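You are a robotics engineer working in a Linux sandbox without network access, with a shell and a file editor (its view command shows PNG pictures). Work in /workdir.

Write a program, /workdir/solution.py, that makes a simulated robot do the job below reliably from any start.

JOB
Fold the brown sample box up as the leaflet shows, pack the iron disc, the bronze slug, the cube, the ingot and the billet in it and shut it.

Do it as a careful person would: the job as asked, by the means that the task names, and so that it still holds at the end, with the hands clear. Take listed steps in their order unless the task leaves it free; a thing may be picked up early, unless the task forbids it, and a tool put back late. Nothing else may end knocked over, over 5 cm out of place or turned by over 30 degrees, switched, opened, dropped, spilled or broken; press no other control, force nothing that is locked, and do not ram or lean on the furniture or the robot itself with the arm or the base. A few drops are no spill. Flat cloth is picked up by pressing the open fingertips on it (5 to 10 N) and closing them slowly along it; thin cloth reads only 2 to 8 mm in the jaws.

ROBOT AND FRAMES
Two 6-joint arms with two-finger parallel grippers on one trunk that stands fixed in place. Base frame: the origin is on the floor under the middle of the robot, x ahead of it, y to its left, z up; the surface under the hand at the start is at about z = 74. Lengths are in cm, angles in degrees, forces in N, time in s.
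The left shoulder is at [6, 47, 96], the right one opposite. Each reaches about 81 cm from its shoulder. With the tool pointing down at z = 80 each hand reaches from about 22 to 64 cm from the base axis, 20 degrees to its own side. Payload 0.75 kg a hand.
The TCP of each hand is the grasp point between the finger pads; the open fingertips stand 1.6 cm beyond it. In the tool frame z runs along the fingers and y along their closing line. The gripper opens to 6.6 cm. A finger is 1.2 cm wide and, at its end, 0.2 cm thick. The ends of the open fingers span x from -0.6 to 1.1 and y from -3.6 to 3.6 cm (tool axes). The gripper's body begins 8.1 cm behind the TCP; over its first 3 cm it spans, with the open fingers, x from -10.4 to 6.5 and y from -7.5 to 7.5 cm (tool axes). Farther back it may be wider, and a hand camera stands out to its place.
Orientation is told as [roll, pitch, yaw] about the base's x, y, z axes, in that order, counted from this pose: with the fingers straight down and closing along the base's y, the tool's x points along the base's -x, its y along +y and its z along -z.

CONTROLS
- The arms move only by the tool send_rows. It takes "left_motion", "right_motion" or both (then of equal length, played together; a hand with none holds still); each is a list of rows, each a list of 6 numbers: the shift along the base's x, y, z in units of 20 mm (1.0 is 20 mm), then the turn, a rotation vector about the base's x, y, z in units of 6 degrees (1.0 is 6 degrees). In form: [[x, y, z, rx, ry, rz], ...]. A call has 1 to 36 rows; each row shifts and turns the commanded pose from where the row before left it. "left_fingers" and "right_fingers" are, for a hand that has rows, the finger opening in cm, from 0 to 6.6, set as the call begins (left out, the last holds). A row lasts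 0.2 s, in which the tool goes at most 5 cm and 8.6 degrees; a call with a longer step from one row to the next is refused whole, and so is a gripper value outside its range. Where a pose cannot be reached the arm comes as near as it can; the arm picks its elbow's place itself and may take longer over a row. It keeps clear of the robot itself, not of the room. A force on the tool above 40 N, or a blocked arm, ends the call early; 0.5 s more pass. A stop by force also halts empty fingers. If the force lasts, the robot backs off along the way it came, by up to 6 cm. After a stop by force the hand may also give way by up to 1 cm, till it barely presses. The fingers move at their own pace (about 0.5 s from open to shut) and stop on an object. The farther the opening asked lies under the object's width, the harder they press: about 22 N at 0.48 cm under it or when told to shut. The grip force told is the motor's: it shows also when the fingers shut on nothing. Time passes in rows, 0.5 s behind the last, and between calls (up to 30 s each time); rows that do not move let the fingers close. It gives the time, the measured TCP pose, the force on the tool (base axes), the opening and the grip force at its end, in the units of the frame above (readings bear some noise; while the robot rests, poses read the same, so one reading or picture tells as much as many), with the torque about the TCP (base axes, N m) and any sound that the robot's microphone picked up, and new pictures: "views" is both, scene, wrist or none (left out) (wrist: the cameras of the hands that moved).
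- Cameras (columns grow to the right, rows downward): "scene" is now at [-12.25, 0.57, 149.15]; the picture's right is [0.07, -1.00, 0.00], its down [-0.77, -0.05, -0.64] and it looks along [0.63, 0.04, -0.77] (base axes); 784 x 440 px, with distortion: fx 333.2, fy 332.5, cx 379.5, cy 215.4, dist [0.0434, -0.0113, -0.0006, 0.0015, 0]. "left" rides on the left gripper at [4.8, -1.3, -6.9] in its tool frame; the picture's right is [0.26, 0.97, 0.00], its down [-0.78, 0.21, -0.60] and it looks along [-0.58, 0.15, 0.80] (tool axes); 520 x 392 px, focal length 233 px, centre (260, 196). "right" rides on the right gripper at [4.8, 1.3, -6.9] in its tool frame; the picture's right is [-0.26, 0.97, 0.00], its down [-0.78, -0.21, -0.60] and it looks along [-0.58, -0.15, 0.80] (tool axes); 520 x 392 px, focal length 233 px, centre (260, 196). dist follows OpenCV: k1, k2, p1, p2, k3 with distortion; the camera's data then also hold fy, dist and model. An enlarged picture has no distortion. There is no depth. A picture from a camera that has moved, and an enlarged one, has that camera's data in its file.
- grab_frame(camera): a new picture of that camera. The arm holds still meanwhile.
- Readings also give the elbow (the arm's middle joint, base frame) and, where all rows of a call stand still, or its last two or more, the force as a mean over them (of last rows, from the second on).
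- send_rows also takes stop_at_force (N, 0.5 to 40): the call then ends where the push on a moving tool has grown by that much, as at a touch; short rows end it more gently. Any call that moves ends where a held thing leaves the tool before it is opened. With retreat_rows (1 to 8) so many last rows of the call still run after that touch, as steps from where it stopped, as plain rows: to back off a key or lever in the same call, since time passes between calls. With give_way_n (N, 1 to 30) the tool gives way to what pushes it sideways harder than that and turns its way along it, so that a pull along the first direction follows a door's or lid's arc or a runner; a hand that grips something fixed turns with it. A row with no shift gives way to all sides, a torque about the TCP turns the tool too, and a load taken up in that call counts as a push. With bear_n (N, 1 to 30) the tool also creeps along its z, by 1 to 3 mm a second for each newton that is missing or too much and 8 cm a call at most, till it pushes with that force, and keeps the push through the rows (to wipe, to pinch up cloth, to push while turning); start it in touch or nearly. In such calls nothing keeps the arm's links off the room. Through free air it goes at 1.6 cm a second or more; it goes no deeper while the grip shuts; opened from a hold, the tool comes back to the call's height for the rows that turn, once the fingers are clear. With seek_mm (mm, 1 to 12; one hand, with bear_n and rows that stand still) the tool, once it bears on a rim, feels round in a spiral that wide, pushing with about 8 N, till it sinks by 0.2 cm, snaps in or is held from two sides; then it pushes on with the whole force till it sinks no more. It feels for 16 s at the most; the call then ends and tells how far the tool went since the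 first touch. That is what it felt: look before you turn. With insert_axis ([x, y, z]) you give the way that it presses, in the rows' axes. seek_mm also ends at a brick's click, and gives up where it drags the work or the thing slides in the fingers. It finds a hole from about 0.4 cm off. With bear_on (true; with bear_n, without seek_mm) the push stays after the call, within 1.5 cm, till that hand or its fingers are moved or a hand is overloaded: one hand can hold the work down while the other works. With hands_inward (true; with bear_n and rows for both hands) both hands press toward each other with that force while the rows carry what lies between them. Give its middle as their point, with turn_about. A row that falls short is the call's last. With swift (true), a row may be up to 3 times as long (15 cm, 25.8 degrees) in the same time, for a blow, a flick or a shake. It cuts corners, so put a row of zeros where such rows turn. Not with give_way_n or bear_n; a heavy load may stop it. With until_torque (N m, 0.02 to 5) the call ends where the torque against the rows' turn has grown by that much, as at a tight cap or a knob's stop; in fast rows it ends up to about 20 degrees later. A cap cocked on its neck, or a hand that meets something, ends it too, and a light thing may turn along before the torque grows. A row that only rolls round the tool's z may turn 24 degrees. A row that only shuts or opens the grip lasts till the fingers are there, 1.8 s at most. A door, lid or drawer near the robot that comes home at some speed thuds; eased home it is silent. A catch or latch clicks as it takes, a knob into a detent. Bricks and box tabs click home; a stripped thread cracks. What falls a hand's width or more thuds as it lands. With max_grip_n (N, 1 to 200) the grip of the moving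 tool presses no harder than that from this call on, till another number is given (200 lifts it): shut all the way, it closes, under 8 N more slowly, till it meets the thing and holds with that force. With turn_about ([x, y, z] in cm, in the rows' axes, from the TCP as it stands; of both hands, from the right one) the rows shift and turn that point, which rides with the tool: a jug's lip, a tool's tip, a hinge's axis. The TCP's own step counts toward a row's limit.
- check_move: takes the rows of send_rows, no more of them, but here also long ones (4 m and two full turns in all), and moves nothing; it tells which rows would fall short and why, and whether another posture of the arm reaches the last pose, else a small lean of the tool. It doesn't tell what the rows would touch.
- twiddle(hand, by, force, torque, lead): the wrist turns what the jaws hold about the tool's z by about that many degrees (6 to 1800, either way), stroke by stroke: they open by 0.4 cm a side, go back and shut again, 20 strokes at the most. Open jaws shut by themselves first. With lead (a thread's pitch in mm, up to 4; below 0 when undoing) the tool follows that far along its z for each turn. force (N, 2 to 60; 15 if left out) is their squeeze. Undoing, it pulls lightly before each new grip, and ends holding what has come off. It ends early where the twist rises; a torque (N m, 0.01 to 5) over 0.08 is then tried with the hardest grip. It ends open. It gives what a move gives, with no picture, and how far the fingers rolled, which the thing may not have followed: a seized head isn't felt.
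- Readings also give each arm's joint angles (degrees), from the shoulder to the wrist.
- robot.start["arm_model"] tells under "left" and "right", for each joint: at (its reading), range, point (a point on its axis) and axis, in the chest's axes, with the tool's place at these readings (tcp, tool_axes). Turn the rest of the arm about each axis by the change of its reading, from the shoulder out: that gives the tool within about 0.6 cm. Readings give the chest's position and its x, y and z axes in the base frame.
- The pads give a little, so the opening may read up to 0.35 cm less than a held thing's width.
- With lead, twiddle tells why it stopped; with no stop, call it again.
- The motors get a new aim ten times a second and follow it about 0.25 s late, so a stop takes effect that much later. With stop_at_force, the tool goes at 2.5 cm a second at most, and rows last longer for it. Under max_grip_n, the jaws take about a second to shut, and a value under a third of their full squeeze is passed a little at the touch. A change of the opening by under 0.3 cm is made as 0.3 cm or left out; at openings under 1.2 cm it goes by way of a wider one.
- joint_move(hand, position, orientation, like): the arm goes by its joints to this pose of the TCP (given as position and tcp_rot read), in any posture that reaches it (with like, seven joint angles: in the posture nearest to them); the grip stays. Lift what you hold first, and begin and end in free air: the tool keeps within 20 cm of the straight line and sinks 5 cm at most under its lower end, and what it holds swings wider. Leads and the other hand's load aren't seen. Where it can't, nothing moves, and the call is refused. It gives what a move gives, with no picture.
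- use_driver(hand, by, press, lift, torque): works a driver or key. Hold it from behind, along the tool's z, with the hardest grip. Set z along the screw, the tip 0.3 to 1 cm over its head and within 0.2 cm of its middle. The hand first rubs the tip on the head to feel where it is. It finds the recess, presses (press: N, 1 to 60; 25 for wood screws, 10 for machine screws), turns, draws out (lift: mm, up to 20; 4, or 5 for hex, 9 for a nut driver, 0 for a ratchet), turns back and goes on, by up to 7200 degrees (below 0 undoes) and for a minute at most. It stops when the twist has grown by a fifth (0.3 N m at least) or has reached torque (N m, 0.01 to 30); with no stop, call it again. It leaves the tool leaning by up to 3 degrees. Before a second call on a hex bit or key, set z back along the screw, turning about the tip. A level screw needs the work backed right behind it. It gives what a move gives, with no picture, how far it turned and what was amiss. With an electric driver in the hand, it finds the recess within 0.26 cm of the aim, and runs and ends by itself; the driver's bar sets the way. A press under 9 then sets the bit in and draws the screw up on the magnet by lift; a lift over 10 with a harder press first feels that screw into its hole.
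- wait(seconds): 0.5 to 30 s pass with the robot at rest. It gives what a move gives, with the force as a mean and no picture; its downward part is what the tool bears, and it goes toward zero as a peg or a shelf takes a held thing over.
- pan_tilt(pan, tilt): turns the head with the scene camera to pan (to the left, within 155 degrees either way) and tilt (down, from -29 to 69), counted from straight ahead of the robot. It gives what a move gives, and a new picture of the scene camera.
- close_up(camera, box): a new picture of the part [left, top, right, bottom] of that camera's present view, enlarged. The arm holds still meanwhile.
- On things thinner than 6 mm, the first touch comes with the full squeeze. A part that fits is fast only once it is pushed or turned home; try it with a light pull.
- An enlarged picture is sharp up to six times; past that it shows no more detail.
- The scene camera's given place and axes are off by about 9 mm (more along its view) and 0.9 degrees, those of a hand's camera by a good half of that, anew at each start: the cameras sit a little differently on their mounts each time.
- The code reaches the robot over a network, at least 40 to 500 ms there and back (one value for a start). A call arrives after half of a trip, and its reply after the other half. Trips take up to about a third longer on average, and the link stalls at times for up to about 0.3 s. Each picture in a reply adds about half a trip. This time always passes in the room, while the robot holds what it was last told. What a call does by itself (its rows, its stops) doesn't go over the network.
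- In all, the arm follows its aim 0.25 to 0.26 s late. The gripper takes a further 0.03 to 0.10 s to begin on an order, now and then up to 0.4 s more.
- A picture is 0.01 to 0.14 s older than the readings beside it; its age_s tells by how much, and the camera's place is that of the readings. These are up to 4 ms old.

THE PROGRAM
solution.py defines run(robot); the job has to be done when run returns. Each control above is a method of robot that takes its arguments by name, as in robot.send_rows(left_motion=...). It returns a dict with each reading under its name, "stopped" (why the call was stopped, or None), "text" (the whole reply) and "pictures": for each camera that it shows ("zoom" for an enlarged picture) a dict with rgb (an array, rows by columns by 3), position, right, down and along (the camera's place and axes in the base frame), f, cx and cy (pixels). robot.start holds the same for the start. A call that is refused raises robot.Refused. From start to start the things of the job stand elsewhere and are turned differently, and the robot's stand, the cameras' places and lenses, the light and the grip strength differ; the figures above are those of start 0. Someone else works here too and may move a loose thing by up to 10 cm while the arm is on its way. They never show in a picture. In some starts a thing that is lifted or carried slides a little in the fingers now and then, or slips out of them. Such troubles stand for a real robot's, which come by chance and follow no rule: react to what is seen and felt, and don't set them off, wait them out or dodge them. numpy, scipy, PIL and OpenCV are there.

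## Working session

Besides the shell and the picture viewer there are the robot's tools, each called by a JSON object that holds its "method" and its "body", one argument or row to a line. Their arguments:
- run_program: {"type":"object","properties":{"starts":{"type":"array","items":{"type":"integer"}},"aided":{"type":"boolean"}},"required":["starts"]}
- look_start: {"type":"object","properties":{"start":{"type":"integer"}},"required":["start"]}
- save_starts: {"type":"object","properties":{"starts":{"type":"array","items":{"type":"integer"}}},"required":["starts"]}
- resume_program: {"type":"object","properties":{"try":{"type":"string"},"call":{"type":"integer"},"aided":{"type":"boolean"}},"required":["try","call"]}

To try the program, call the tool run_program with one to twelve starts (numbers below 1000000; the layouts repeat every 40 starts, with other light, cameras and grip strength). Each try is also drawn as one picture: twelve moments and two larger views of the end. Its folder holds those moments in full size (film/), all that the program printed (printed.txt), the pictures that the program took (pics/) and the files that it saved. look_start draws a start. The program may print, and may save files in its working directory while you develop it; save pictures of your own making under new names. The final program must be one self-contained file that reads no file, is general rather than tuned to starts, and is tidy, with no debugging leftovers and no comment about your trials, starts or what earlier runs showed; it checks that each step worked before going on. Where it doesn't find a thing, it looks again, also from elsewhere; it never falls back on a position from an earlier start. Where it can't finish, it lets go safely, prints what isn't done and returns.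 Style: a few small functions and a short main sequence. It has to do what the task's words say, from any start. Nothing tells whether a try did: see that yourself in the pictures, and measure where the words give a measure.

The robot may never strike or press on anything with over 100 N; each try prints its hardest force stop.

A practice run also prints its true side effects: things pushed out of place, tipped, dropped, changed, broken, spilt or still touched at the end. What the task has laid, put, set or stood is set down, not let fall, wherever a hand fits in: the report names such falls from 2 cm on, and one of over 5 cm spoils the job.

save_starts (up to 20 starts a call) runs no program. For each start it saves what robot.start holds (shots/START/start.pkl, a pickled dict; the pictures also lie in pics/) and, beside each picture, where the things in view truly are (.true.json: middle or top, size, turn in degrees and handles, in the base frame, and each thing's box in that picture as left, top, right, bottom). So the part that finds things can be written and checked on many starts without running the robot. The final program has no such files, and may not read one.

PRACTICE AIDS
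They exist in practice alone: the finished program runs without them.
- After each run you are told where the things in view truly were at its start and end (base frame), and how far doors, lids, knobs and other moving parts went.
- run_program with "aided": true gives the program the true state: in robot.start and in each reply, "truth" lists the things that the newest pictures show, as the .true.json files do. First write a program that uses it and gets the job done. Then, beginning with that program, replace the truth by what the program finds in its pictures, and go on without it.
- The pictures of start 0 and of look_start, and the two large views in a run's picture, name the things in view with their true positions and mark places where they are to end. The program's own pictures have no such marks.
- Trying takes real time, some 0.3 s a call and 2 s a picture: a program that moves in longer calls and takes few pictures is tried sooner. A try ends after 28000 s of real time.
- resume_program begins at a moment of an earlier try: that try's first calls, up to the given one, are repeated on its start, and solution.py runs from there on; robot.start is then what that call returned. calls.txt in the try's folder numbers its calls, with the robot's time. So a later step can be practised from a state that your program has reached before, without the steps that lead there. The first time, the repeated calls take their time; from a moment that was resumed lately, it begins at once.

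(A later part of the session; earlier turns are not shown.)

```bash
cd /workdir && cat src/p3_vision.py
```

```text
# ---------------------------------------------------------------- pictures

BOARD = np.array([(-8, -12), (8, -12), (8, 12), (-8, 12)])


class Picture:
    def __init__(self, data, camera=None):
        self.rgb = cv2.GaussianBlur(data['rgb'].astype(np.float32), (0, 0), .8) + 4
        self.f, self.centre = data['f'], np.array([data['cx'], data['cy']])
        turned = Rotation.from_matrix(np.column_stack([data['right'], data['down'], data['along']]))
        self.camera = pose(data['position'], turned.as_matrix()) if camera is None else camera

    def project(self, points, camera=None):
        local = apply(inv(self.camera if camera is None else camera), points)
        return self.centre + self.f * local[..., :2] / np.maximum(local[..., 2:], 1e-3)

    def pixels_per_cm(self, point):
        return self.f / ((point - self.camera[:3, 3]) @ self.camera[:3, 2])

    def mask(self, outlines):
        mask = np.zeros(self.rgb.shape[:2], np.uint8)
        for uv in outlines:
            cv2.fillConvexPoly(mask, cv2.convexHull(np.int32(np.clip(uv, -1e4, 1e4) * 16)), 1, shift=4)
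        return mask

    def cover(self, evidence, outlines):
        mask = self.mask(outlines)
        return cv2.mean(evidence, mask)[0] * cv2.countNonZero(mask)


def sample(image, uv):
    return cv2.remap(image, np.float32(uv), None, cv2.INTER_LINEAR)


def ground(xs, ys, z):
    return np.stack(np.meshgrid(xs, ys, [z], indexing='ij'), -1)[:, :, 0]


def tint(rgb):
    return np.log(rgb[..., ::2] / rgb[..., 1:2])


class Eye:
    """The scene camera, with the colours that this light gives to the deck, the table and the card."""

    def __init__(self, g):
        self.g, self.error, self.table = g, np.eye(4), None
        self.turn(0)
        pic = self.overview()
        colours = lambda *area: sample(pic.rgb, pic.project(ground(*area))).reshape(-1, 3)
        self.grey = np.median(tint(colours(np.arange(9, 16), np.arange(-20, 20), DECK_TOP)), 0)
        work = colours(np.arange(29, 56, .5), np.arange(-55, 36, .5), TABLE)
        hue = tint(work) - self.grey
        green = hue[:, 0] < np.percentile(hue[:, 0], 15) / 2
        self.light = np.median(work[green, 1])
        pale = ~green & (work[:, 1] > self.light)
        self.unmix = inv([np.median(hue[pale], 0), np.median(hue[green], 0)])

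    def turn(self, pan):
        self.whole = Picture(self.g.call('pan_tilt', pan=pan, tilt=52)['pictures']['scene'])
        self.whole.camera = self.whole.camera @ self.error

    def correct(self, camera):
        self.error, self.whole.camera = self.error @ inv(self.whole.camera) @ camera, camera

    def photo(self, points, margin=0):
        """A close-up that shows these points, with a margin in cm."""
        uv, pad = self.whole.project(points), margin * self.whole.pixels_per_cm(points.mean(0))
        box = np.clip([uv.min(0) - pad, uv.max(0) + pad], 0, self.whole.rgb.shape[1::-1])
        reply = self.g.call('close_up', camera='scene', box=box.astype(int).ravel().tolist())
        return Picture(reply['pictures']['zoom'], self.whole.camera)

    def overview(self):
        return self.photo(ground([14, 80], [-64, 48], TABLE).reshape(-1, 3))

    def warmth(self, pic):
        """+1 where the picture is brown like the card or the board, -1 on the table, 0 on the arms and the rest."""
        card, table = np.float32((tint(pic.rgb) - self.grey) @ self.unmix).transpose(2, 0, 1)
        coloured = np.clip((np.maximum(card, 0) + np.maximum(table, 0) - .45) * 4, 0, 1)
        lit = np.clip(pic.rgb[..., 1] / self.light * 10 - 2.5, 0, 1)
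        return np.float32(np.clip(1.5 * (card - table), -1, 1) * coloured * lit)

    def over_table(self, pic):
        """1 where the table lies behind the picture's pixels, 0 before the leaflet and other clutter."""
        first, mask = self.table
        points = ground([35, 45], [0, 10], TABLE).reshape(-1, 3)
        warp = cv2.getPerspectiveTransform(np.float32(first.project(points)), np.float32(pic.project(points)))
        return cv2.warpPerspective(mask, warp, pic.rgb.shape[1::-1])


def maximise(score, mean, spread, rounds=20, size=24):
    """Evolution strategy; score takes one column for each candidate."""
    covariance = np.diag(np.square(spread, dtype=float))
    for _ in range(rounds):
        steps = rng.multivariate_normal(np.zeros(len(mean)), covariance, size // 2)
        steps = np.vstack([steps, -steps])
        best = steps[np.argsort(-score((mean + steps).T))[:size // 4]]
        mean, covariance = mean + best.mean(0), .4 * covariance + .6 * best.T @ best / len(best)
    return mean


def search(pic, evidence, outlines, xs, ys, z, yaws):
    """The x, y and yaw at which a flat shape, and a rim of background round it, best fit the evidence."""
    view, step = sample(evidence, pic.project(ground(xs, ys, z))), xs[1] - xs[0]
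    half = int(max(np.linalg.norm(outline, axis=1).max() for outline in outlines) / step) + 4
    best = -np.inf,
    for yaw in yaws:
        shape = np.zeros((2 * half + 1,) * 2, np.float32)
        for outline in outlines:
            corners = (outline @ rot(Z, yaw)[:2, :2].T / step + half)[:, ::-1]
            cv2.fillConvexPoly(shape, np.int32(corners * 16), 1, shift=4)
        scores = cv2.filter2D(view, -1, 2 * shape - cv2.dilate(shape, np.ones((7, 7))), borderType=cv2.BORDER_CONSTANT)
        i, j = np.unravel_index(scores.argmax(), scores.shape)
        best = max(best, (scores[i, j] / shape.sum(), xs[i], ys[j], yaw))
    return best[0], np.array(best[1:])


def fit_solid(pic, evidence, solid, z, guess, spread):
    def score(poses):
        return np.array([pic.cover(evidence, [uv]) for uv in pic.project(apply(flat(*poses, z), solid))])
    return maximise(score, guess, spread)


def kernel(size):
    return cv2.getStructuringElement(cv2.MORPH_ELLIPSE, (int(size) // 2 * 2 + 1,) * 2)


def shade(g, pic, pale):
    """Evidence for the flat blank, which is paler than the table, or for the board, which is darker."""
    warmth = g.eye.warmth(pic)
    if g.box and not pale:
        warmth[pic.mask(pic.project(apply(frames(g.box)[name], solid)) for name, solid in SOLIDS) > 0] = 0
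    return np.where((pic.rgb[..., 1] > g.eye.light) == pale, warmth, -np.abs(warmth))


def find(g, pale, outlines, z, turns):
    """Search the whole table for a flat thing, if need be with the head turned aside."""
    for pan in (20, -20, 0):
        pic, xs, ys = g.eye.overview(), np.arange(15, 74, .7), np.arange(-68, 50, .7)
        fit, where = search(pic, shade(g, pic, pale), outlines, xs, ys, z, turns)
        if fit > .3:
            return pic, where
        g.eye.turn(pan)
    raise Trouble('the ' + ('blank' if pale else 'board') + ' is not to be seen')


def see_board(g):
    _, guess = find(g, False, [BOARD], TABLE + 1, range(0, 180, 5))
    solid = prism(BOARD, 1)
    pic = g.eye.photo(apply(flat(*guess), solid), 3)
    g.board = flat(*fit_solid(pic, shade(g, pic, False), solid, TABLE, guess, (.5, .5, 3)))
    return g.board


def survey(g):
    """Find the board, the flat blank, the free table top and the leaflet's nearest edge."""
    see_board(g)
    pic, guess = find(g, True, [np.array(outline) for _, outline in PARTS], TABLE, range(0, 360, 4))
    g.box = dict(zip(('x', 'y', 'yaw'), guess), **dict.fromkeys(HINGES, 0))
    things = pic.mask([pic.project(apply(floor(g), solid)) for _, solid in SOLIDS] + [board_outline(g, pic)])
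    free = cv2.dilate(things, kernel(9)) | (g.eye.warmth(pic) < -.2)
    free = np.float32(cv2.erode(cv2.morphologyEx(free, cv2.MORPH_CLOSE, kernel(9)), kernel(3)))
    g.eye.table = pic, free
    xs = np.arange(50, 75, .5)
    blocked = (sample(free, pic.project(ground(xs, np.arange(-45, 5), TABLE))) < .5).sum(1) > 1
    g.leaflet_x = xs[blocked].min(initial=75)
    look(g)


def floor(g):
    return flat(g.box['x'], g.box['y'], g.box['yaw'])


def board_outline(g, pic):
    return pic.project(apply(g.board, prism(BOARD * 1.04, 2.5)))


def dashes_along(red, deg, scale):
    """How much darker than their neighbours along one direction the pixels are: cut edges show the card's flutes."""
    line, way = np.zeros((21, 21), np.uint8), rot(Z, deg)[:2, 0]
    cv2.line(line, *[np.int32(np.round(10 + k * .3 * scale * way)).tolist() for k in (1, -1)], 1)
    dark = np.minimum(1 - red / cv2.morphologyEx(red, cv2.MORPH_CLOSE, line), .3)
    return cv2.GaussianBlur(cv2.filter2D(dark, -1, line / line.sum()), (0, 0), .06 * scale)


class BoxView:
    """A close-up of the box, and how well a pose and a set of fold angles explain it."""

    def __init__(self, g, pic):
        self.pic, self.scale = pic, pic.pixels_per_cm(floor(g)[:3, 3])
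        warmth = g.eye.warmth(pic)
        self.outline = warmth * g.eye.over_table(pic) * (1 - pic.mask([board_outline(g, pic)]))
        on_card = cv2.dilate(np.maximum(warmth, 0), kernel(.5 * self.scale))
        dashes = np.array([dashes_along(pic.rgb[..., 0], deg, self.scale) for deg in range(0, 180, 30)])
        self.dashes = np.vstack((dashes - np.median(dashes[:, warmth > .5]) - .01) * on_card)

    def outlines(self, F):
        return zip(*[self.pic.project(apply(F[name], solid)) for name, solid in SOLIDS])

    def cut_faces(self, F):
        """Where the cut edges lie in the stack of dash pictures, and how squarely each is seen, if at all."""
        points, normals, owners = CUTS
        T, eye = np.stack([F[name] for name in PANELS], 1), self.pic.camera[:3, 3]
        owner = T[:, owners]
        P, out, along = ((owner[..., :3, :3] @ v[..., None])[..., 0] for v in (points, normals, np.cross(Z, normals)))
        P += owner[..., :3, 3]
        seen = np.maximum(out @ unit(eye - P[0].mean(0)), 0)
        for i, back in enumerate(inv(T).swapaxes(0, 1)):
            start = apply(back, P)
            ray = apply(back, [eye]) - start
            t = (CARD / 2 - start[..., 2:]) / ray[..., 2:]
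            seen[(t[..., 0] > .003) & (panel_at(start + t * ray) == i)] = 0
        uv, height = self.pic.project(P), len(self.outline)
        du, dv = (self.pic.project(P + .1 * along) - uv).transpose(2, 0, 1)
        uv[..., 1] = np.clip(uv[..., 1], 0, height - 1) + height * (np.round(np.arctan2(dv, du) * 6 / np.pi) % 6)
        return uv, seen

    def score(self, box):
        F = frames(dict(zip(box, np.broadcast_arrays([0], *box.values())[1:])))
        uv, seen = self.cut_faces(F)
        area = np.array([self.pic.cover(self.outline, outlines) for outlines in self.outlines(F)]) / self.scale ** 2
        return area + 10 * (sample(self.dashes, uv) * seen).sum(1)

    def refine(self, box, spreads, **effort):
        best = maximise(lambda values: self.score({**box, **dict(zip(spreads, values))}),
                        np.array([box[k] for k in spreads]), list(spreads.values()), **effort)
        return {**box, **dict(zip(spreads, best))}

    def fit(self, box, ranges, spread):
        box = self.refine(box, dict(x=spread, y=spread, yaw=2.5 * spread), rounds=12 if ranges else 18)
        for name in 2 * list(ranges):
            angles = np.arange(ranges[name][0], ranges[name][-1], 1.5)
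            box[name] = angles[self.score({**box, name: angles}).argmax()]
        return self.refine(box, dict(x=.1, y=.1, yaw=.3, **dict.fromkeys(ranges, 1.5)), rounds=16) if ranges else box

    def misfit(self, box):
        """Square cm of table inside the box's outline and of card outside it."""
        F = {name: T[None] for name, T in frames(box).items()}
        wrong = self.outline * (1 - 2 * np.float32(self.pic.mask(next(self.outlines(F))))) > .5
        return cv2.erode(np.uint8(wrong), kernel(.25 * self.scale)).sum() / self.scale ** 2


def look(g, ranges={}):
    """Measure where the box is, and the named folds, given as (least, likely, most); search wider if it was moved."""
    likely = {name: angles[1] for name, angles in ranges.items() if angles[1] != g.box[name]}
    for attempt in range(3):
        if attempt:
            g.box = BoxView(g, g.eye.photo(box_points(g.box), 15)).fit(g.box, {}, 6)
        guesses = [g.box] + [{**g.box, **likely}] * bool(likely)
        view = BoxView(g, g.eye.photo(np.vstack([box_points(guess) for guess in guesses]), 3))
        box = max((view.fit(guess, ranges, .7) for guess in guesses), key=view.score)
        if view.misfit(box) < 25 * (1 + attempt):
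            g.box = box
            return floor(g)
    raise Trouble('the box is not to be seen')


# The top's length and width, the height, whether round, the top's colour (two tints, brightness), the place in the box.
Sample = namedtuple('Sample', 'length width height round colour place')
SAMPLES = {'iron disc': Sample(3.8, 3.8, 1.8, True, (-.02, -.03, .08), (-3.4, 2.9)),
           'bronze slug': Sample(3.2, 3.2, 1.8, True, (.16, -.89, .1), (3.6, 2.9)),
           'cube': Sample(2.2, 2.2, 2.1, False, (.12, -.17, -.63), (0, -2.7)),
           'ingot': Sample(4.5, 2.35, 1.8, False, (.02, -.1, .25), (-4.6, -2.7)),
           'billet': Sample(4.2, 1.8, 1.8, False, (.56, -.56, -.38), (4.4, -2.7))}


def top_rim(name, inset=0):
    """Points round the top of a sample whose length lies along x, and the way the rim faces at each."""
    kind = SAMPLES[name]
    half = np.array([kind.length, kind.width]) / 2 - inset
    if kind.round:
        rim = [(a, half[0], 0) for a in range(0, 360, 3)]
    else:
        rim = [(a, d, t) for a, (d, side) in zip(range(0, 360, 90), 2 * [half, half[::-1]])
               for t in np.arange(.15 - side, side - .1, .1)]
    return np.array([rot(Z, a) @ (d, t, kind.height) for a, d, t in rim]), np.array(rim)[:, 0]


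def mean_round(image, points, yaw, weights=1):
    """At each pixel of a view with 10 pixels to the cm, the weighted mean over the points turned by yaw."""
    ring = np.zeros((61, 61), np.float32)
    np.add.at(ring, tuple(np.int32((points @ rot(Z, yaw).T)[:, :2].T * 10 + 30.5)), weights)
    return cv2.filter2D(np.float32(image), -1, ring / len(points))


def match_sample(g, pic, name, xs, ys):
    """The best fit of a sample's top, by its edges and its colour: how good it is, where, and how turned."""
    kind = SAMPLES[name]
    uv = pic.project(ground(xs, ys, TABLE + 1 + kind.height))
    view = cv2.GaussianBlur(sample(pic.rgb, uv), (0, 0), .6) + 1
    detail = np.log(view) - cv2.GaussianBlur(np.log(view), (0, 0), 4)
    slope = cv2.Sobel(detail, -1, 0, 1) + 1j * cv2.Sobel(detail, -1, 1, 0)
    edges = (slope ** 2).sum(2) / ((abs(slope) ** 2).sum(2) + .3)
    miss = (np.dstack([tint(view) - g.eye.grey, np.log(view[..., 1] / g.eye.light)]) - kind.colour)
    miss /= (.14, .18, .3) + np.abs(kind.colour) * (.35, .1, .1)
    alike = np.exp(-.5 * (miss ** 2).sum(2))
    alike *= sample(np.maximum(g.eye.over_table(pic), pic.mask([board_outline(g, pic)])), uv)
    (rim, facing), (inner, _) = top_rim(name), top_rim(name, .3)
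    best = -np.inf,
    for yaw in [0] if kind.round else range(0, 90 if kind.length == kind.width else 180, 5):
        way = np.exp(2j * np.radians(facing + yaw))
        fits = mean_round(edges.real, rim, yaw, way.real) + mean_round(edges.imag, rim, yaw, way.imag)
        fits *= mean_round(alike, inner, yaw)
        i, j = np.unravel_index(fits.argmax(), fits.shape)
        best = max(best, (fits[i, j], xs[i], ys[j], yaw))
    return best


def within(T, point, half):
    return (abs(apply(inv(T), point)[:2]) < half).all()


def spot_sample(g, name, pic, points, margin):
    """Whether the picture shows the sample round these points; notes the pose of its foot."""
    xs, ys = (np.arange(v.min() - margin, v.max() + margin, .1) for v in points.T[:2])
    fit, x, y, yaw = match_sample(g, pic, name, xs, ys)
    if fit > .45:
        top = np.array([x, y, TABLE + 1 + SAMPLES[name].height])
        ray = (top - pic.camera[:3, 3]) / (pic.camera[2, 3] - top[2])
        drop = 0 if within(g.board, top, BOARD[2]) else 1 - CARD * within(floor(g), top + ray, (9, 8))
        g.samples[name] = flat(*(top + drop * ray)[:2], yaw, TABLE + 1 - drop)
    return fit > .45


def hand_photo(g, h):
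    """A picture of a hand's camera, in the scene camera's colours."""
    pic = Picture(g.call('grab_frame', camera=h.name)['pictures'][h.name], h.at @ h.mount)
    pic.rgb *= h.gain
    return pic


def see_sample(g, name):
    """Look for a sample where it was last, on the board, in the box, farther round, and then from above."""
    board, box = apply(g.board, prism(BOARD, 1)), apply(floor(g), prism(BOARD * (1.1, .7), 3))
    areas = [(board, 2), (box, 2), (board, 13), (box, 13)]
    if name in g.samples:
        areas.insert(0, (apply(g.samples[name], top_rim(name)[0]), 4))
    if any(spot_sample(g, name, g.eye.photo(points, margin + 2), points, margin) for points, margin in areas):
        return g.samples[name]
    g.grip(g.left, 6.6, rows=1)
    ways = [lean(110, tilt, closing) for tilt in (0, 25, 45) for closing in (90, 0, 180)]
    for place in np.linspace(floor(g)[:3, 3] + 2 * Y, g.board[:3, 3], 3):
        g.approach(g.left, lambda R: [pose(place + R @ (4, 0, -22), R)], ways)
        if spot_sample(g, name, hand_photo(g, g.left), place[None], 14):
            return g.samples[name]
    raise Trouble(f'the {name} is not to be seen')


def still_there(g, h, name):
    """Whether the scene camera or the hand over it shows that the sample lies where it lay."""
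    S = g.samples[name]
    points = apply(S, top_rim(name)[0])
    if not spot_sample(g, name, g.eye.photo(points, 6), points, 4):
        seen = spot_sample(g, name, hand_photo(g, h), points, 4)
        return seen and apart(S, g.samples[name])[0] < 1.2
    return apart(S, g.samples[name])[0] < 1.2
```

```bash
cd /workdir && cat src/p5_moves.py && ls runs/111_start160/pics | tail -60 && sed -n 540,570p runs/111_start160/calls.txt | cut -c1-200
```

```text
# ---------------------------------------------------------------- moving things about on the table

FREE = np.zeros(3)


def ensure(g, what, done, act, tries=6):
    """Do a step till the camera shows that it has worked."""
    for _ in range(tries):
        if done():
            return
        g.changing = {}
        try:
            act()
            for h in (g.right, g.left):
                if h.holding is None:
                    park(g, h)
            look(g, g.changing)
        except Trouble as trouble:
            print(f'{what}: {trouble}')
            let_go(g)
            look(g, g.changing)
    if not done():
        raise Unfinished(f'could not {what}')


def let_go(g):
    """Open the hands, the working one first, and back them out the way their fingers point."""
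    for h in sorted((g.right, g.left), key=lambda h: h.holding is not None):
        for _ in range(0 if parked(h) else 2):
            try:
                g.move(h, (h.aim, FREE))
                g.grip(h, min(6.6, h.width + 1.5), max_grip_n=200)
                if h.at[2, 3] < TABLE + 12 or h.at[2, 2] > -.6:
                    g.move(h, shift(h.aim, Z - 4 * h.aim[:3, 2]), step=1)
                    lift(g, h, 6)
                g.jump(h, h.q_aim)
                park(g, h)
                break
            except Trouble as trouble:
                print(f'letting go: {trouble}')


def reach(g, h, path, options, width=5, where=look):
    """Approach for a path(B, option) laid out on a thing at B; gives that path's B, as seen from there, and option."""
    B = where(g)
    for _ in range(3):
        option = g.approach(h, lambda o: path(B, o), options, width)
        before, B = B, where(g)
        if (apart(before, B) < (1, 5)).all():
            return B, option
    raise Trouble('it keeps being moved')


def relax(g, h):
    """Stop pushing, and stay where the hand has got to."""
    g.move(h, *[(h.at, FREE)] * 2)


def lift(g, h, height=9):
    h.holding = None
    g.move(h, (h.aim, FREE), shift(h.aim, Z), step=.5)
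    g.move(h, shift(h.aim, (height - 1) * Z))


def land(g, h, T, width, force):
    g.move(h, shift(T, Z), width=width, step=1.5)
    if h.at[2, 3] > T[2, 3] + 1.55:
        raise Trouble('something is under the fingers')
    g.move(h, T, (T, -force * Z), step=.4)


def drag(g, h, A, B, force, friction=.32):
    """Slide what lies under the pressing fingertips from A to B."""
    spot = inv(A) @ h.aim
    push = friction * (force + 5) * unit((B @ spot - A @ spot)[:3, 3]) - force * Z
    n = count(A @ spot, B @ spot, 1, 4)
    g.move(h, (h.aim, push), *[blend(A, B, (i + 1) / n) @ spot for i in range(n)])
    g.move(h, (pose(np.r_[h.at[:2, 3], h.aim[2, 3]], h.at[:3, :3]), -force * Z))


def slide(g, h, where, goal, spots, force, friction):
    """Press on a flat thing at the best of the spots, slide it to the goal and lift the hand."""
    def path(A, spot):
        return [shift(A @ spot, 8 * Z)] + [blend(A, goal, t) @ spot for t in np.linspace(0, 1, 6)]
    A, spot = reach(g, h, path, spots, 6, where)
    land(g, h, A @ spot, 5, force)
    drag(g, h, A, goal, force, friction)
    lift(g, h)
    park(g, h)


def slide_board(g, goal, names):
    """Slide the board with the fingertips between the samples that lie on it."""
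    rims = [apply(inv(g.board) @ see_sample(g, name), top_rim(name)[0]) for name in names]
    toward = inv(g.board)[:3, :3] @ (g.left.shoulder - g.board[:3, 3])
    toward, spots = np.degrees(np.arctan2(toward[1], toward[0])), []
    for x, y, swing, tilt in np.mgrid[-3:4:1, -5:6:1, -60:61:15, 0:31:15].reshape(4, -1).T:
        R = lean(toward + swing, tilt, toward + swing + 90)
        fingers = [(x, y, 1) + R @ (0, k * 3.5, -2) for k in (1, -1)]
        gap = min([np.linalg.norm(rim - f, axis=1).min() for rim in rims for f in fingers], default=9)
        inner = min([np.linalg.norm(rim.mean(0) - f) for rim in rims for f in fingers], default=9)
        if gap > 1.7 and inner > 2.5:
            spots.append((tilt, min(gap, 2.6) - .25 * np.hypot(x, y) - .005 * abs(swing), (x, y, 1), R))
    best = [s for tilt in (0, 15, 30) for s in sorted((s for s in spots if s[0] == tilt), key=lambda s: -s[1])[:4]]
    options = [tip(p, R @ rot(Z, roll)) for _, _, p, R in best for roll in (0, 180)]
    slide(g, g.left, same_board, goal, options, 22, .5)
    g.board = goal
    same_board(g)


def same_board(g):
    """The board's pose, of its two alike the one nearer to the last."""
    before, now = g.board, see_board(g)
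    g.board = now if apart(before, now)[1] < 90 else now @ flat(0, 0, 180, 0)
    return g.board


def make_room(g):
    """Both hands have to reach the box, so the board goes to the left for the time being."""
    def edge():
        return apply(g.board, prism(BOARD, 1))[:, 1].min()

    def act():
        slide_board(g, shift(g.board, (np.clip(g.board[0, 3], 41, 44) - g.board[0, 3], 17.5 - edge(), 0)), SAMPLES)
    ensure(g, 'slide the board aside', lambda: edge() > 16.3 and 38 < g.board[0, 3] < 48, act)


def arrived(g, B):
    g.box.update(x=B[0, 3], y=B[1, 3], yaw=np.degrees(np.arctan2(B[1, 0], B[0, 0])))
    look(g)


def place_blank(g, x, y):
    """Bring the blank before the robot, lid to the right.  A large turn is made on the spot, clear of the leaflet."""
    spots = [tip((11.45 * s, 10.4 * end, CARD), axes(-Z, k * unit((-2.9 * s, 4.4 * end, 0))))
             for end in (1, -1) for s in SIDE for k in (1, -1)]

    def act():
        goal, off = flat(x, y, 180), wrap(180 - g.box['yaw'])
        if abs(off) > 60:
            middle = np.array([min(g.leaflet_x - 27, 42), -22, TABLE])
            turn = np.clip(off, -60, 60) * (np.linalg.norm(apply(floor(g), 7 * Y) - middle) < 3)
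            goal = flat(*middle[:2], g.box['yaw'] + turn) @ pose(-7 * Y)
        slide(g, g.right, look, goal, spots, 22, .32)
        arrived(g, goal)
    ensure(g, 'lay the blank out', lambda: (apart(floor(g), flat(x, y, 180)) < (2, 4)).all(), act, tries=8)


def hold(g, h, y, *places, x=0, width=6, force=20, tilt=25, rolls=(-90, 90)):
    """Press the box down at (x, y) and slide it to the first of the places that the hand will visit with it."""
    goals = [flat(*p, 180) for p in places]

    def path(B, o):
        T = tip(apply(B, (x, y, CARD)), lean(o[0] * h.side, tilt, o[0] * h.side + o[1]))
        return [shift(T, 9 * Z), T] + [goal @ inv(B) @ T for goal in goals]
    if h.holding != (x, y):
        if h.holding is not None:
            lift(g, h)
        B, option = reach(g, h, path, [(toward, roll) for toward in (90, 110, 130) for roll in rolls], width)
        land(g, h, path(B, option)[1], width, force)
        h.holding = x, y
    for _ in range(3):
        if goals and (apart(floor(g), goals[0]) > (.5, 3.5)).any():
            drag(g, h, floor(g), goals[0], force)
            arrived(g, goals[0])


def release(g, h):
    if h.holding is not None:
        lift(g, h)
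    park(g, h)

645_zoom.json
645_zoom.png
646_zoom.json
646_zoom.png
648_zoom.json
648_zoom.png
649_left.json
649_left.png
657_zoom.json
657_zoom.png
658_zoom.json
658_zoom.png
659_zoom.json
659_zoom.png
660_zoom.json
660_zoom.png
662_zoom.json
662_zoom.png
663_left.json
663_left.png
672_zoom.json
672_zoom.png
673_zoom.json
673_zoom.png
674_zoom.json
674_zoom.png
675_zoom.json
675_zoom.png
676_zoom.json
676_zoom.png
678_zoom.json
678_zoom.png
679_left.json
679_left.png
687_zoom.json
687_zoom.png
688_zoom.json
688_zoom.png
689_zoom.json
689_zoom.png
690_zoom.json
690_zoom.png
692_zoom.json
692_zoom.png
693_left.json
693_left.png
701_zoom.json
701_zoom.png
702_zoom.json
702_zoom.png
703_zoom.json
703_zoom.png
704_zoom.json
704_zoom.png
706_zoom.json
706_zoom.png
707_left.json
707_left.png
716_zoom.json
716_zoom.png
540 869.6 s close_up
541 870.1 s close_up
542 870.3 s close_up
543 870.6 s close_up
544 873.5 s joint_move
545 873.6 s close_up
546 873.8 s close_up
547 875.5 s send_rows
548 877.1 s send_rows
549 878.5 s send_rows
550 881.4 s send_rows
551 882.2 s send_rows
552 883.9 s send_rows
553 885.5 s send_rows
554 886.9 s send_rows
555 888.1 s send_rows
556 889.0 s joint_move
557 890.9 s joint_move
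558 891.0 s close_up
559 891.6 s close_up
560 891.9 s close_up
561 892.2 s close_up
562 892.4 s close_up
563 894.7 s joint_move
564 894.8 s close_up
565 895.0 s grab_frame
566 895.9 s send_rows
567 897.6 s send_rows
568 899.2 s send_rows
569 900.6 s send_rows
570 902.0 s send_rows
```

```bash
cd /workdir && ls runs/111_start160/pics | sed -n '/^59/p;/^60/p;/^61/p' | grep png | tr '\n' ' '; cat mont.py; cat dev/replay.py
```

```text
592_zoom.png 593_zoom.png 594_zoom.png 595_zoom.png 596_zoom.png 597_zoom.png 599_zoom.png 600_zoom.png 613_zoom.png 614_zoom.png 615_zoom.png 616_zoom.png 617_zoom.png 619_zoom.png import sys
from PIL import Image
def mont(files,out,cols=2,scale=1):
    ims=[Image.open(f).convert('RGB') for f in files]
    ims=[i.resize((int(i.width*scale),int(i.height*scale)),Image.LANCZOS) for i in ims]
    w=max(i.width for i in ims);h=max(i.height for i in ims)
    W=Image.new('RGB',(w*cols,h*((len(ims)+cols-1)//cols)))
    for k,i in enumerate(ims): W.paste(i,((k%cols)*w,(k//cols)*h))
    W.save(out)
if __name__=='__main__':
    mont(sys.argv[4:],sys.argv[1],int(sys.argv[2]),float(sys.argv[3]))
"""offline access to a run's pictures"""
import sys,json,glob,os; sys.path.insert(0,'/workdir/dev')
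import prog
from prog import *
from PIL import Image
np.set_printoptions(precision=2,suppress=True,linewidth=200)
def data(f):
    d=json.load(open(f[:-4]+'.json')); d=d.get('camera',d) if isinstance(d.get('camera'),dict) else d
    d['rgb']=np.array(Image.open(f).convert('RGB')); return d
class Fake:
    def __init__(s,run):
        fs=sorted(glob.glob(f'/workdir/runs/{run}/pics/*.png'),key=lambda f:int(os.path.basename(f).split('_')[0]))
        s.scene=[f for f in fs if 'scene' in f][1:]; s.zoom=[f for f in fs if 'zoom' in f]; s.i=0
        s.box,s.samples,s.board={}, {}, None
    def call(s,c,**a):
        if c=='pan_tilt': return {'pictures':{'scene':data(s.scene[0])}}
        s.i+=1; return {'pictures':{'zoom':data(s.zoom[s.i-1])}}
```

```bash
cd /workdir && cat src/p2_arms.py | sed -n 1,400p
```

```text
# ---------------------------------------------------------------- the arms

DOWN = np.diag([-1.0, 1.0, -1.0])
JOINT_AXES = (Z, Y, Y, Z, Y, Z)
LINKS = np.array([[0, 0, 0], [5.95, 0, 30], [0, 0, 30], [0, 0, 0], [0, 0, 0], [0, 0, 19.97]])
LIMITS = np.array([[-175, -104, 2, -175, -105, -175], [175, 70, 178, 175, 126, 175]])
STIFFNESS = np.array([2.5, 6, 6, 1.2, 2.5, .3])
HAND_SPHERES = np.array([[-.5, -5, -8, 3.5], [-.5, 0, -8, 3.5], [-.5, 5, -8, 3.5], [4.3, 0, -8, 2.5],
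                         [-8, 0, -11, 3.5], [0, 0, -13, 4], [0, 0, -19, 4]])


class Arm:
    """Kinematics of one arm, and the orders that make its soft joints reach a pose and push with a force."""

    def __init__(self, name, reply):
        self.name, self.side = name, 1 if name == 'left' else -1
        self.signs = np.array([-self.side, 1, 1, -self.side, 1, -self.side])
        self.shoulder = np.array([6, 47 * self.side, 96.0])
        self.base, self.offsets, self.slack = np.eye(4), np.zeros(6), np.zeros(6)
        self.other = self.holding = self.mount = self.gain = None
        self.read(reply)
        self.settle()

    def read(self, reply):
        R = Rotation.from_euler('xyz', reply[self.name + '_tcp_rot'], degrees=True).as_matrix()
        self.told = pose(reply[self.name + '_position'], R @ DOWN)
        near = np.delete(reply[self.name + '_joint angles'], 2) * self.signs
        self.q = self.ik(self.base @ self.told, near) + self.offsets
        self.at, self.width = self.fk(self.q), reply[self.name + '_gripper_width']

    def correct(self, base, offsets):
        self.q, self.q_aim = (q + offsets - self.offsets for q in (self.q, self.q_aim))
        self.base, self.offsets = base, offsets
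        self.at, self.aim = self.fk(self.q), self.fk(self.q_aim)

    def settle(self):
        self.command, self.q_aim, self.aim, self.push = self.told, self.q, self.at, np.zeros(3)

    def chain(self, q):
        R, points, directions = self.base[:3, :3], [apply(self.base, self.shoulder)], []
        for axis, deg, link in zip(JOINT_AXES, q, LINKS):
            directions.append(R @ axis)
            R = R @ rot(axis, deg)
            points.append(points[-1] + R @ link)
        return pose(points[-1], R), np.array(points[:-1]), np.array(directions)

    def fk(self, q):
        return self.chain(q)[0]

    def ik(self, T, near):
        T = inv(self.base) @ T
        wrist = T[:3, 3] - LINKS[5, 2] * T[:3, 2] - self.shoulder
        a, b = np.linalg.norm(LINKS[1:3], axis=1)
        d = min(np.linalg.norm(wrist), a + b - 1e-3)
        slope = np.arctan2(np.hypot(*wrist[:2]), wrist[2])
        upper = slope - np.arccos((a * a + d * d - b * b) / (2 * a * d)) - np.arctan2(LINKS[1, 0], LINKS[1, 2])
        fore = slope + np.arccos((b * b + d * d - a * a) / (2 * b * d))
        q = np.degrees([np.arctan2(wrist[1], wrist[0]), upper, fore - upper])
        M = (rot(Z, q[0]) @ rot(Y, q[1] + q[2])).T @ T[:3, :3]
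        e = np.degrees([np.arctan2(M[1, 2], M[0, 2]), np.arccos(np.clip(M[2, 2], -1, 1)),
                        np.arctan2(M[2, 1], -M[2, 0])])
        both = [np.r_[q, near[3:] + wrap(w - near[3:])] for w in (e, e * [1, -1, 1] + [180, 0, 180])]
        return min(both, key=lambda q: np.abs(q - near).sum())

    def order(self, q):
        """Motor angles that make up for the joints' offsets, sag, play and give."""
        T, points, directions = self.chain(q)
        reach = np.linalg.norm((points[4] - points[0])[:2])
        levers = np.cross(directions, T[:3, 3] - points)
        sag = np.array([0, .2 + .0235 * reach, .37, -.02 * levers[3, 2], -.1, 0])
        play = np.array([.18, .55 + .0135 * reach, .5, .22, .33, .2])
        give = levers @ self.push / 100 / STIFFNESS
        load = np.clip(give / .15, -1, 1)
        self.slack = np.clip(self.slack + (q - self.q_aim) / .15, -1, 1) * (1 - abs(load)) + load
        self.q_aim, self.aim = q, T
        return q - self.offsets - sag + play * self.slack + give

    def rows(self, T):
        last, self.command = self.command, inv(self.base) @ self.fk(self.order(self.ik(T, self.q_aim)))
        n = count(last, self.command, 4.8, 8.4)
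        return [(between(last, self.command) / [2, 2, 2, 6, 6, 6] / n).tolist()] * n

    def leeway(self, Q):
        return min((Q - self.offsets - LIMITS[0]).min(), (LIMITS[1] - Q + self.offsets).min())

    def spheres(self, q, width):
        """Centres and radii that enclose the hand, the fingers and the forearm."""
        T, points, _ = self.chain(q)
        finger = np.array([[0, width / 2 + 1.2, -3.5, 2.2], [.3, width / 2 + .4, 0, 1]])
        hand = np.vstack([HAND_SPHERES, finger, finger * (1, -1, 1, 1)])
        forearm = [points[4] + (points[2] - points[4]) * t for t in (.2, .4, .6)]
        return np.vstack([apply(T, hand[:, :3]), forearm]), np.r_[hand[:, 3], 4, 4, 4]


class Rig:
    """The robot's two arms, and what is known of the things in front of them."""

    def __init__(self, robot):
        self.robot, self.reply = robot, robot.start
        self.left, self.right = Arm('left', self.reply), Arm('right', self.reply)
        self.left.other, self.right.other = self.right, self.left
        self.box, self.samples, self.changing, self.leaflet_x = {}, {}, {}, 55
        self.eye, self.board, self.board_home, self.clicks, self.felt = None, None, None, 0, set()

    def call(self, control, h=None, **arguments):
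        try:
            self.reply = getattr(self.robot, control)(**arguments)
        except self.robot.Refused as refusal:
            if h:
                h.settle()
            raise Trouble(f'refused: {refusal}')
        self.clicks += 'click' in self.reply['text']
        if h:
            self.left.read(self.reply)
            self.right.read(self.reply)
            if self.reply['stopped'] or 'out of reach' in self.reply['text']:
                h.settle()
                raise Trouble(self.reply['stopped'] or f'the {h.name} arm fell short')
        return self.reply

    def wait(self, seconds):
        self.call('wait', seconds=seconds)

    def move(self, h, *steps, width=None, step=2.5, **options):
        """Straight through poses; a (pose, force) pair also changes the force that the hand pushes with."""
        rows = []
        for item in steps:
            T, force = item if isinstance(item, tuple) else (item, h.push)
            start, before = h.aim, h.push
            n = max(count(start, T, step, min(6, 6 * step)), int(np.linalg.norm(force - before) / 6) + 1)
            for t in np.arange(1, n + 1) / n:
                h.push = before + (force - before) * t
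                rows += h.rows(blend(start, T, t))
        if width is not None:
            options[h.name + '_fingers'] = float(width)
        for i in range(0, len(rows), 36):
            self.call('send_rows', h, **{h.name + '_motion': rows[i:i + 36]}, **options)

    def grip(self, h, width, rows=3, **options):
        self.move(h, *[h.aim] * rows, width=width, **options)

    def jump(self, h, q):
        h.push = np.zeros(3)
        motors = h.order(q)
        h.command = inv(h.base) @ h.fk(motors)
        angles = Rotation.from_matrix(h.command[:3, :3] @ DOWN).as_euler('xyz', degrees=True)
        self.call('joint_move', h, hand=h.name, position=h.command[:3, 3].tolist(), orientation=angles.tolist(),
                  like=np.insert(motors * h.signs, 2, 0).tolist())

    def room(self, h, Q, width, things=None):
        """Least clearance of the arm in the postures Q from the other arm, the deck, the table and the leaflet."""
        C, r = map(np.concatenate, zip(*[h.spheres(q, width) for q in Q]))
        D, s = h.other.spheres(h.other.q, h.other.width)
        x, y, z = C.T
        gaps = [(np.linalg.norm(C[:, None] - D, axis=2) - s).min(1),
                np.hypot(np.maximum(x - DECK_EDGE, 0), np.maximum(z - DECK_TOP, 0)) - 2,
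                np.where(r > 2.3, z - TABLE, 99),
                np.maximum(.85 * (self.leaflet_x - x) + .5 * (z - TABLE) + 1, y - 10)]
        if things is not None:
            gaps.append(np.linalg.norm(C[:, None] - things, axis=2).min(1) - 1)
        return (np.min(gaps, 0) - r).min()

    def margin(self, h, path, width):
        """How far from limits and obstacles the best posture stays along the path, and where it begins."""
        best = -np.inf, None
        for wrist in (60, -60):
            Q = [np.array([0, 0, 0, 0, wrist, 0.0])]
            for T in path:
                Q.append(h.ik(T, Q[-1]))
            Q = np.array(Q[1:])
            margin = min(20, h.leeway(Q), np.abs(Q[:, 4]).min() - 10, Q[:, 2].min() - 30)
            if margin > max(best[0], -10):
                best = max(best, (min(margin, 6 * self.room(h, Q, width)), Q[0]), key=lambda b: b[0])
        return best

    def travel(self, h, q):
        """By the joints to a posture, with a detour where the direct way is tight."""
        things = box_points(self.box) if self.box else None
        needed = min(2, self.room(h, [h.q_aim, q], h.width, things) - .3)
        for out, up in ((0, 0), (0, 7), (8, 3), (8, 12), (16, 5), (16, 18), (26, 10), (30, 22)):
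            way = [h.ik(shift(h.fk(p), [0, out * h.side, up]), p) for p in (h.q_aim, q) if up] + [q]
            Q = np.vstack([np.linspace(a, b, 13)[1:] for a, b in zip([h.q_aim] + way, way)])
            if h.leeway(Q) > -1 and self.room(h, Q, h.width, things) > needed:
                for p in way:
                    self.jump(h, p)
                return
        raise Trouble(f'no free way for the {h.name} arm')

    def approach(self, h, path, options, width=5):
        """Take the option whose path the arm follows best, go to where that path begins and return the option."""
        margins = [self.margin(h, path(option), width) for option in options]
        if all(m < -5 for m, _ in margins):
            raise Trouble(f"out of the {h.name} arm's reach")
        i = np.argmax([m - .3 * i for i, (m, _) in enumerate(margins)])
        self.travel(h, margins[i][1])
        return options[i]


def box_points(box, step=1.5):
    F = frames(box)
    grid = np.mgrid[-13.5:14:step, -17.5:32:step, 0:1].reshape(3, -1).T
    return np.vstack([apply(F[name], grid[panel_at(grid) == i]) for i, name in enumerate(PANELS)])
```

```bash
cd /workdir && ls runs/111_start160/pics | grep png | awk -F_ '$1>=560 && $1<=625' | tr '\n' ' '; P=runs/111_start160/pics; python3 mont.py /tmp/m.png 2 0.9 $P/594_zoom.png $P/595_zoom.png $P/596_zoom.png $P/597_zoom.png $P/599_zoom.png $P/600_*.png
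```

```text
560_zoom.png 562_zoom.png 563_zoom.png 574_zoom.png 575_zoom.png 576_zoom.png 577_zoom.png 578_zoom.png 579_zoom.png 581_zoom.png 582_zoom.png 592_zoom.png 593_zoom.png 594_zoom.png 595_zoom.png 596_zoom.png 597_zoom.png 599_zoom.png 600_zoom.png 613_zoom.png 614_zoom.png 615_zoom.png 616_zoom.png 617_zoom.png 619_zoom.png 620_left.png 
```

View /tmp/m.png

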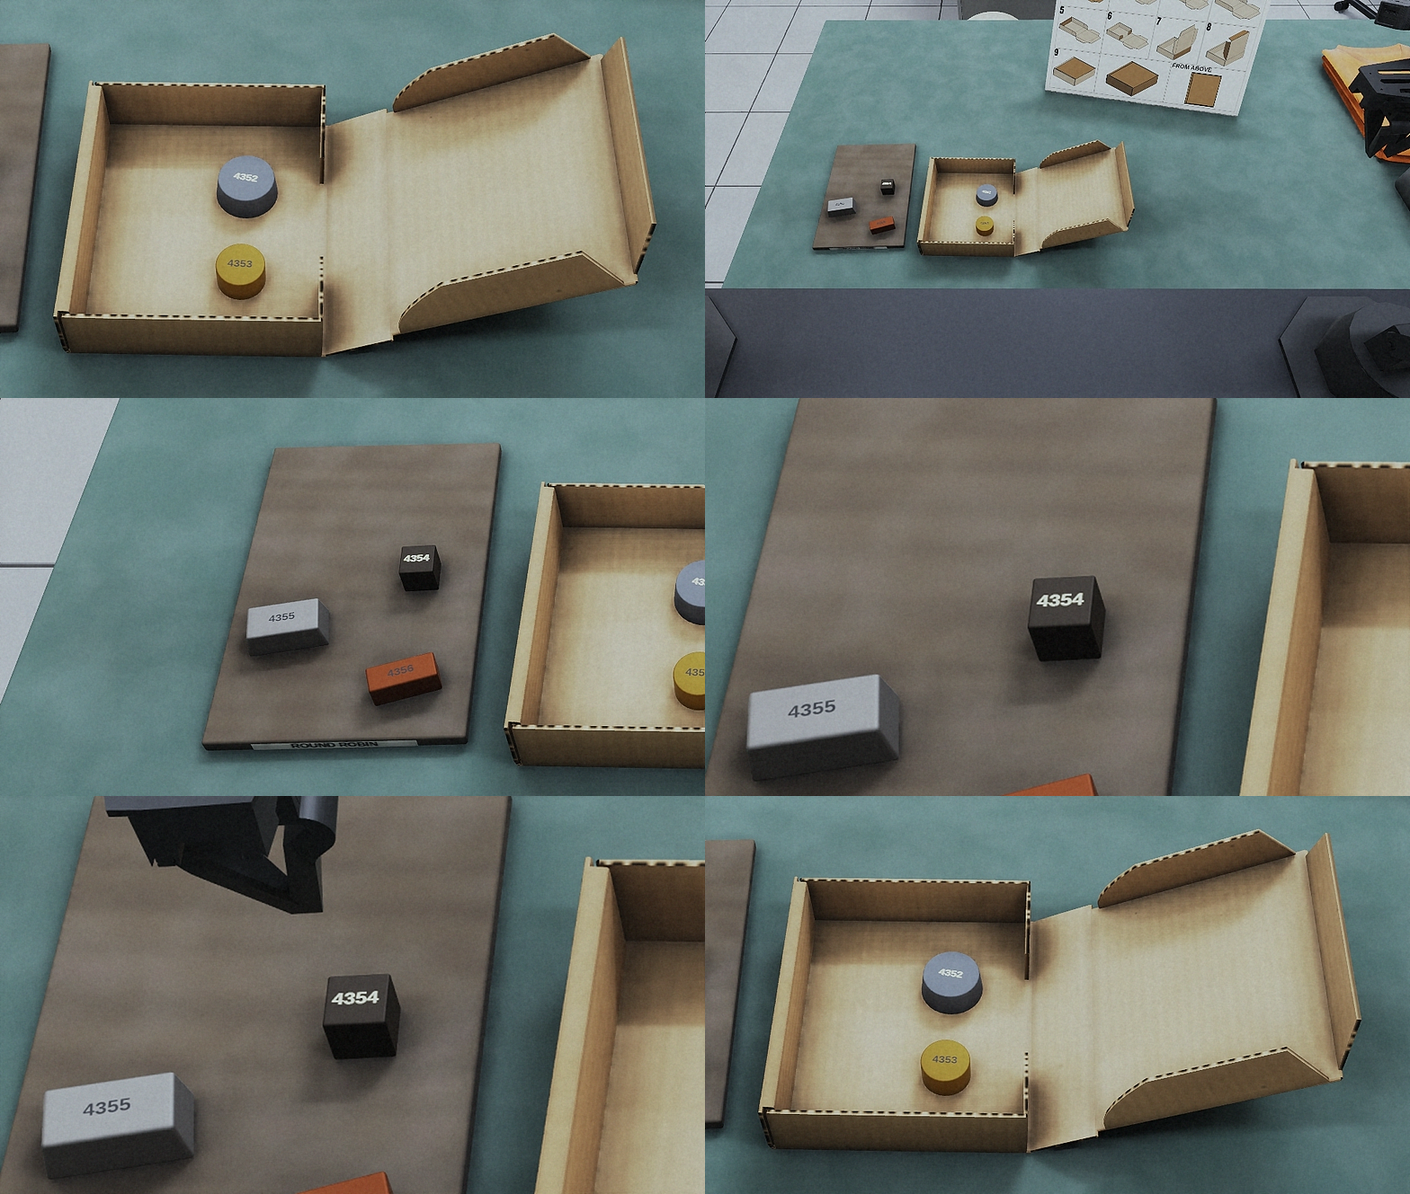

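```bash
cd /workdir && P=runs/111_start160/pics; python3 mont.py /tmp/m.png 2 0.9 $P/613_zoom.png $P/615_zoom.png $P/616_zoom.png $P/617_zoom.png $P/619_zoom.png $P/620_*.png
```

```text
(no output)
```

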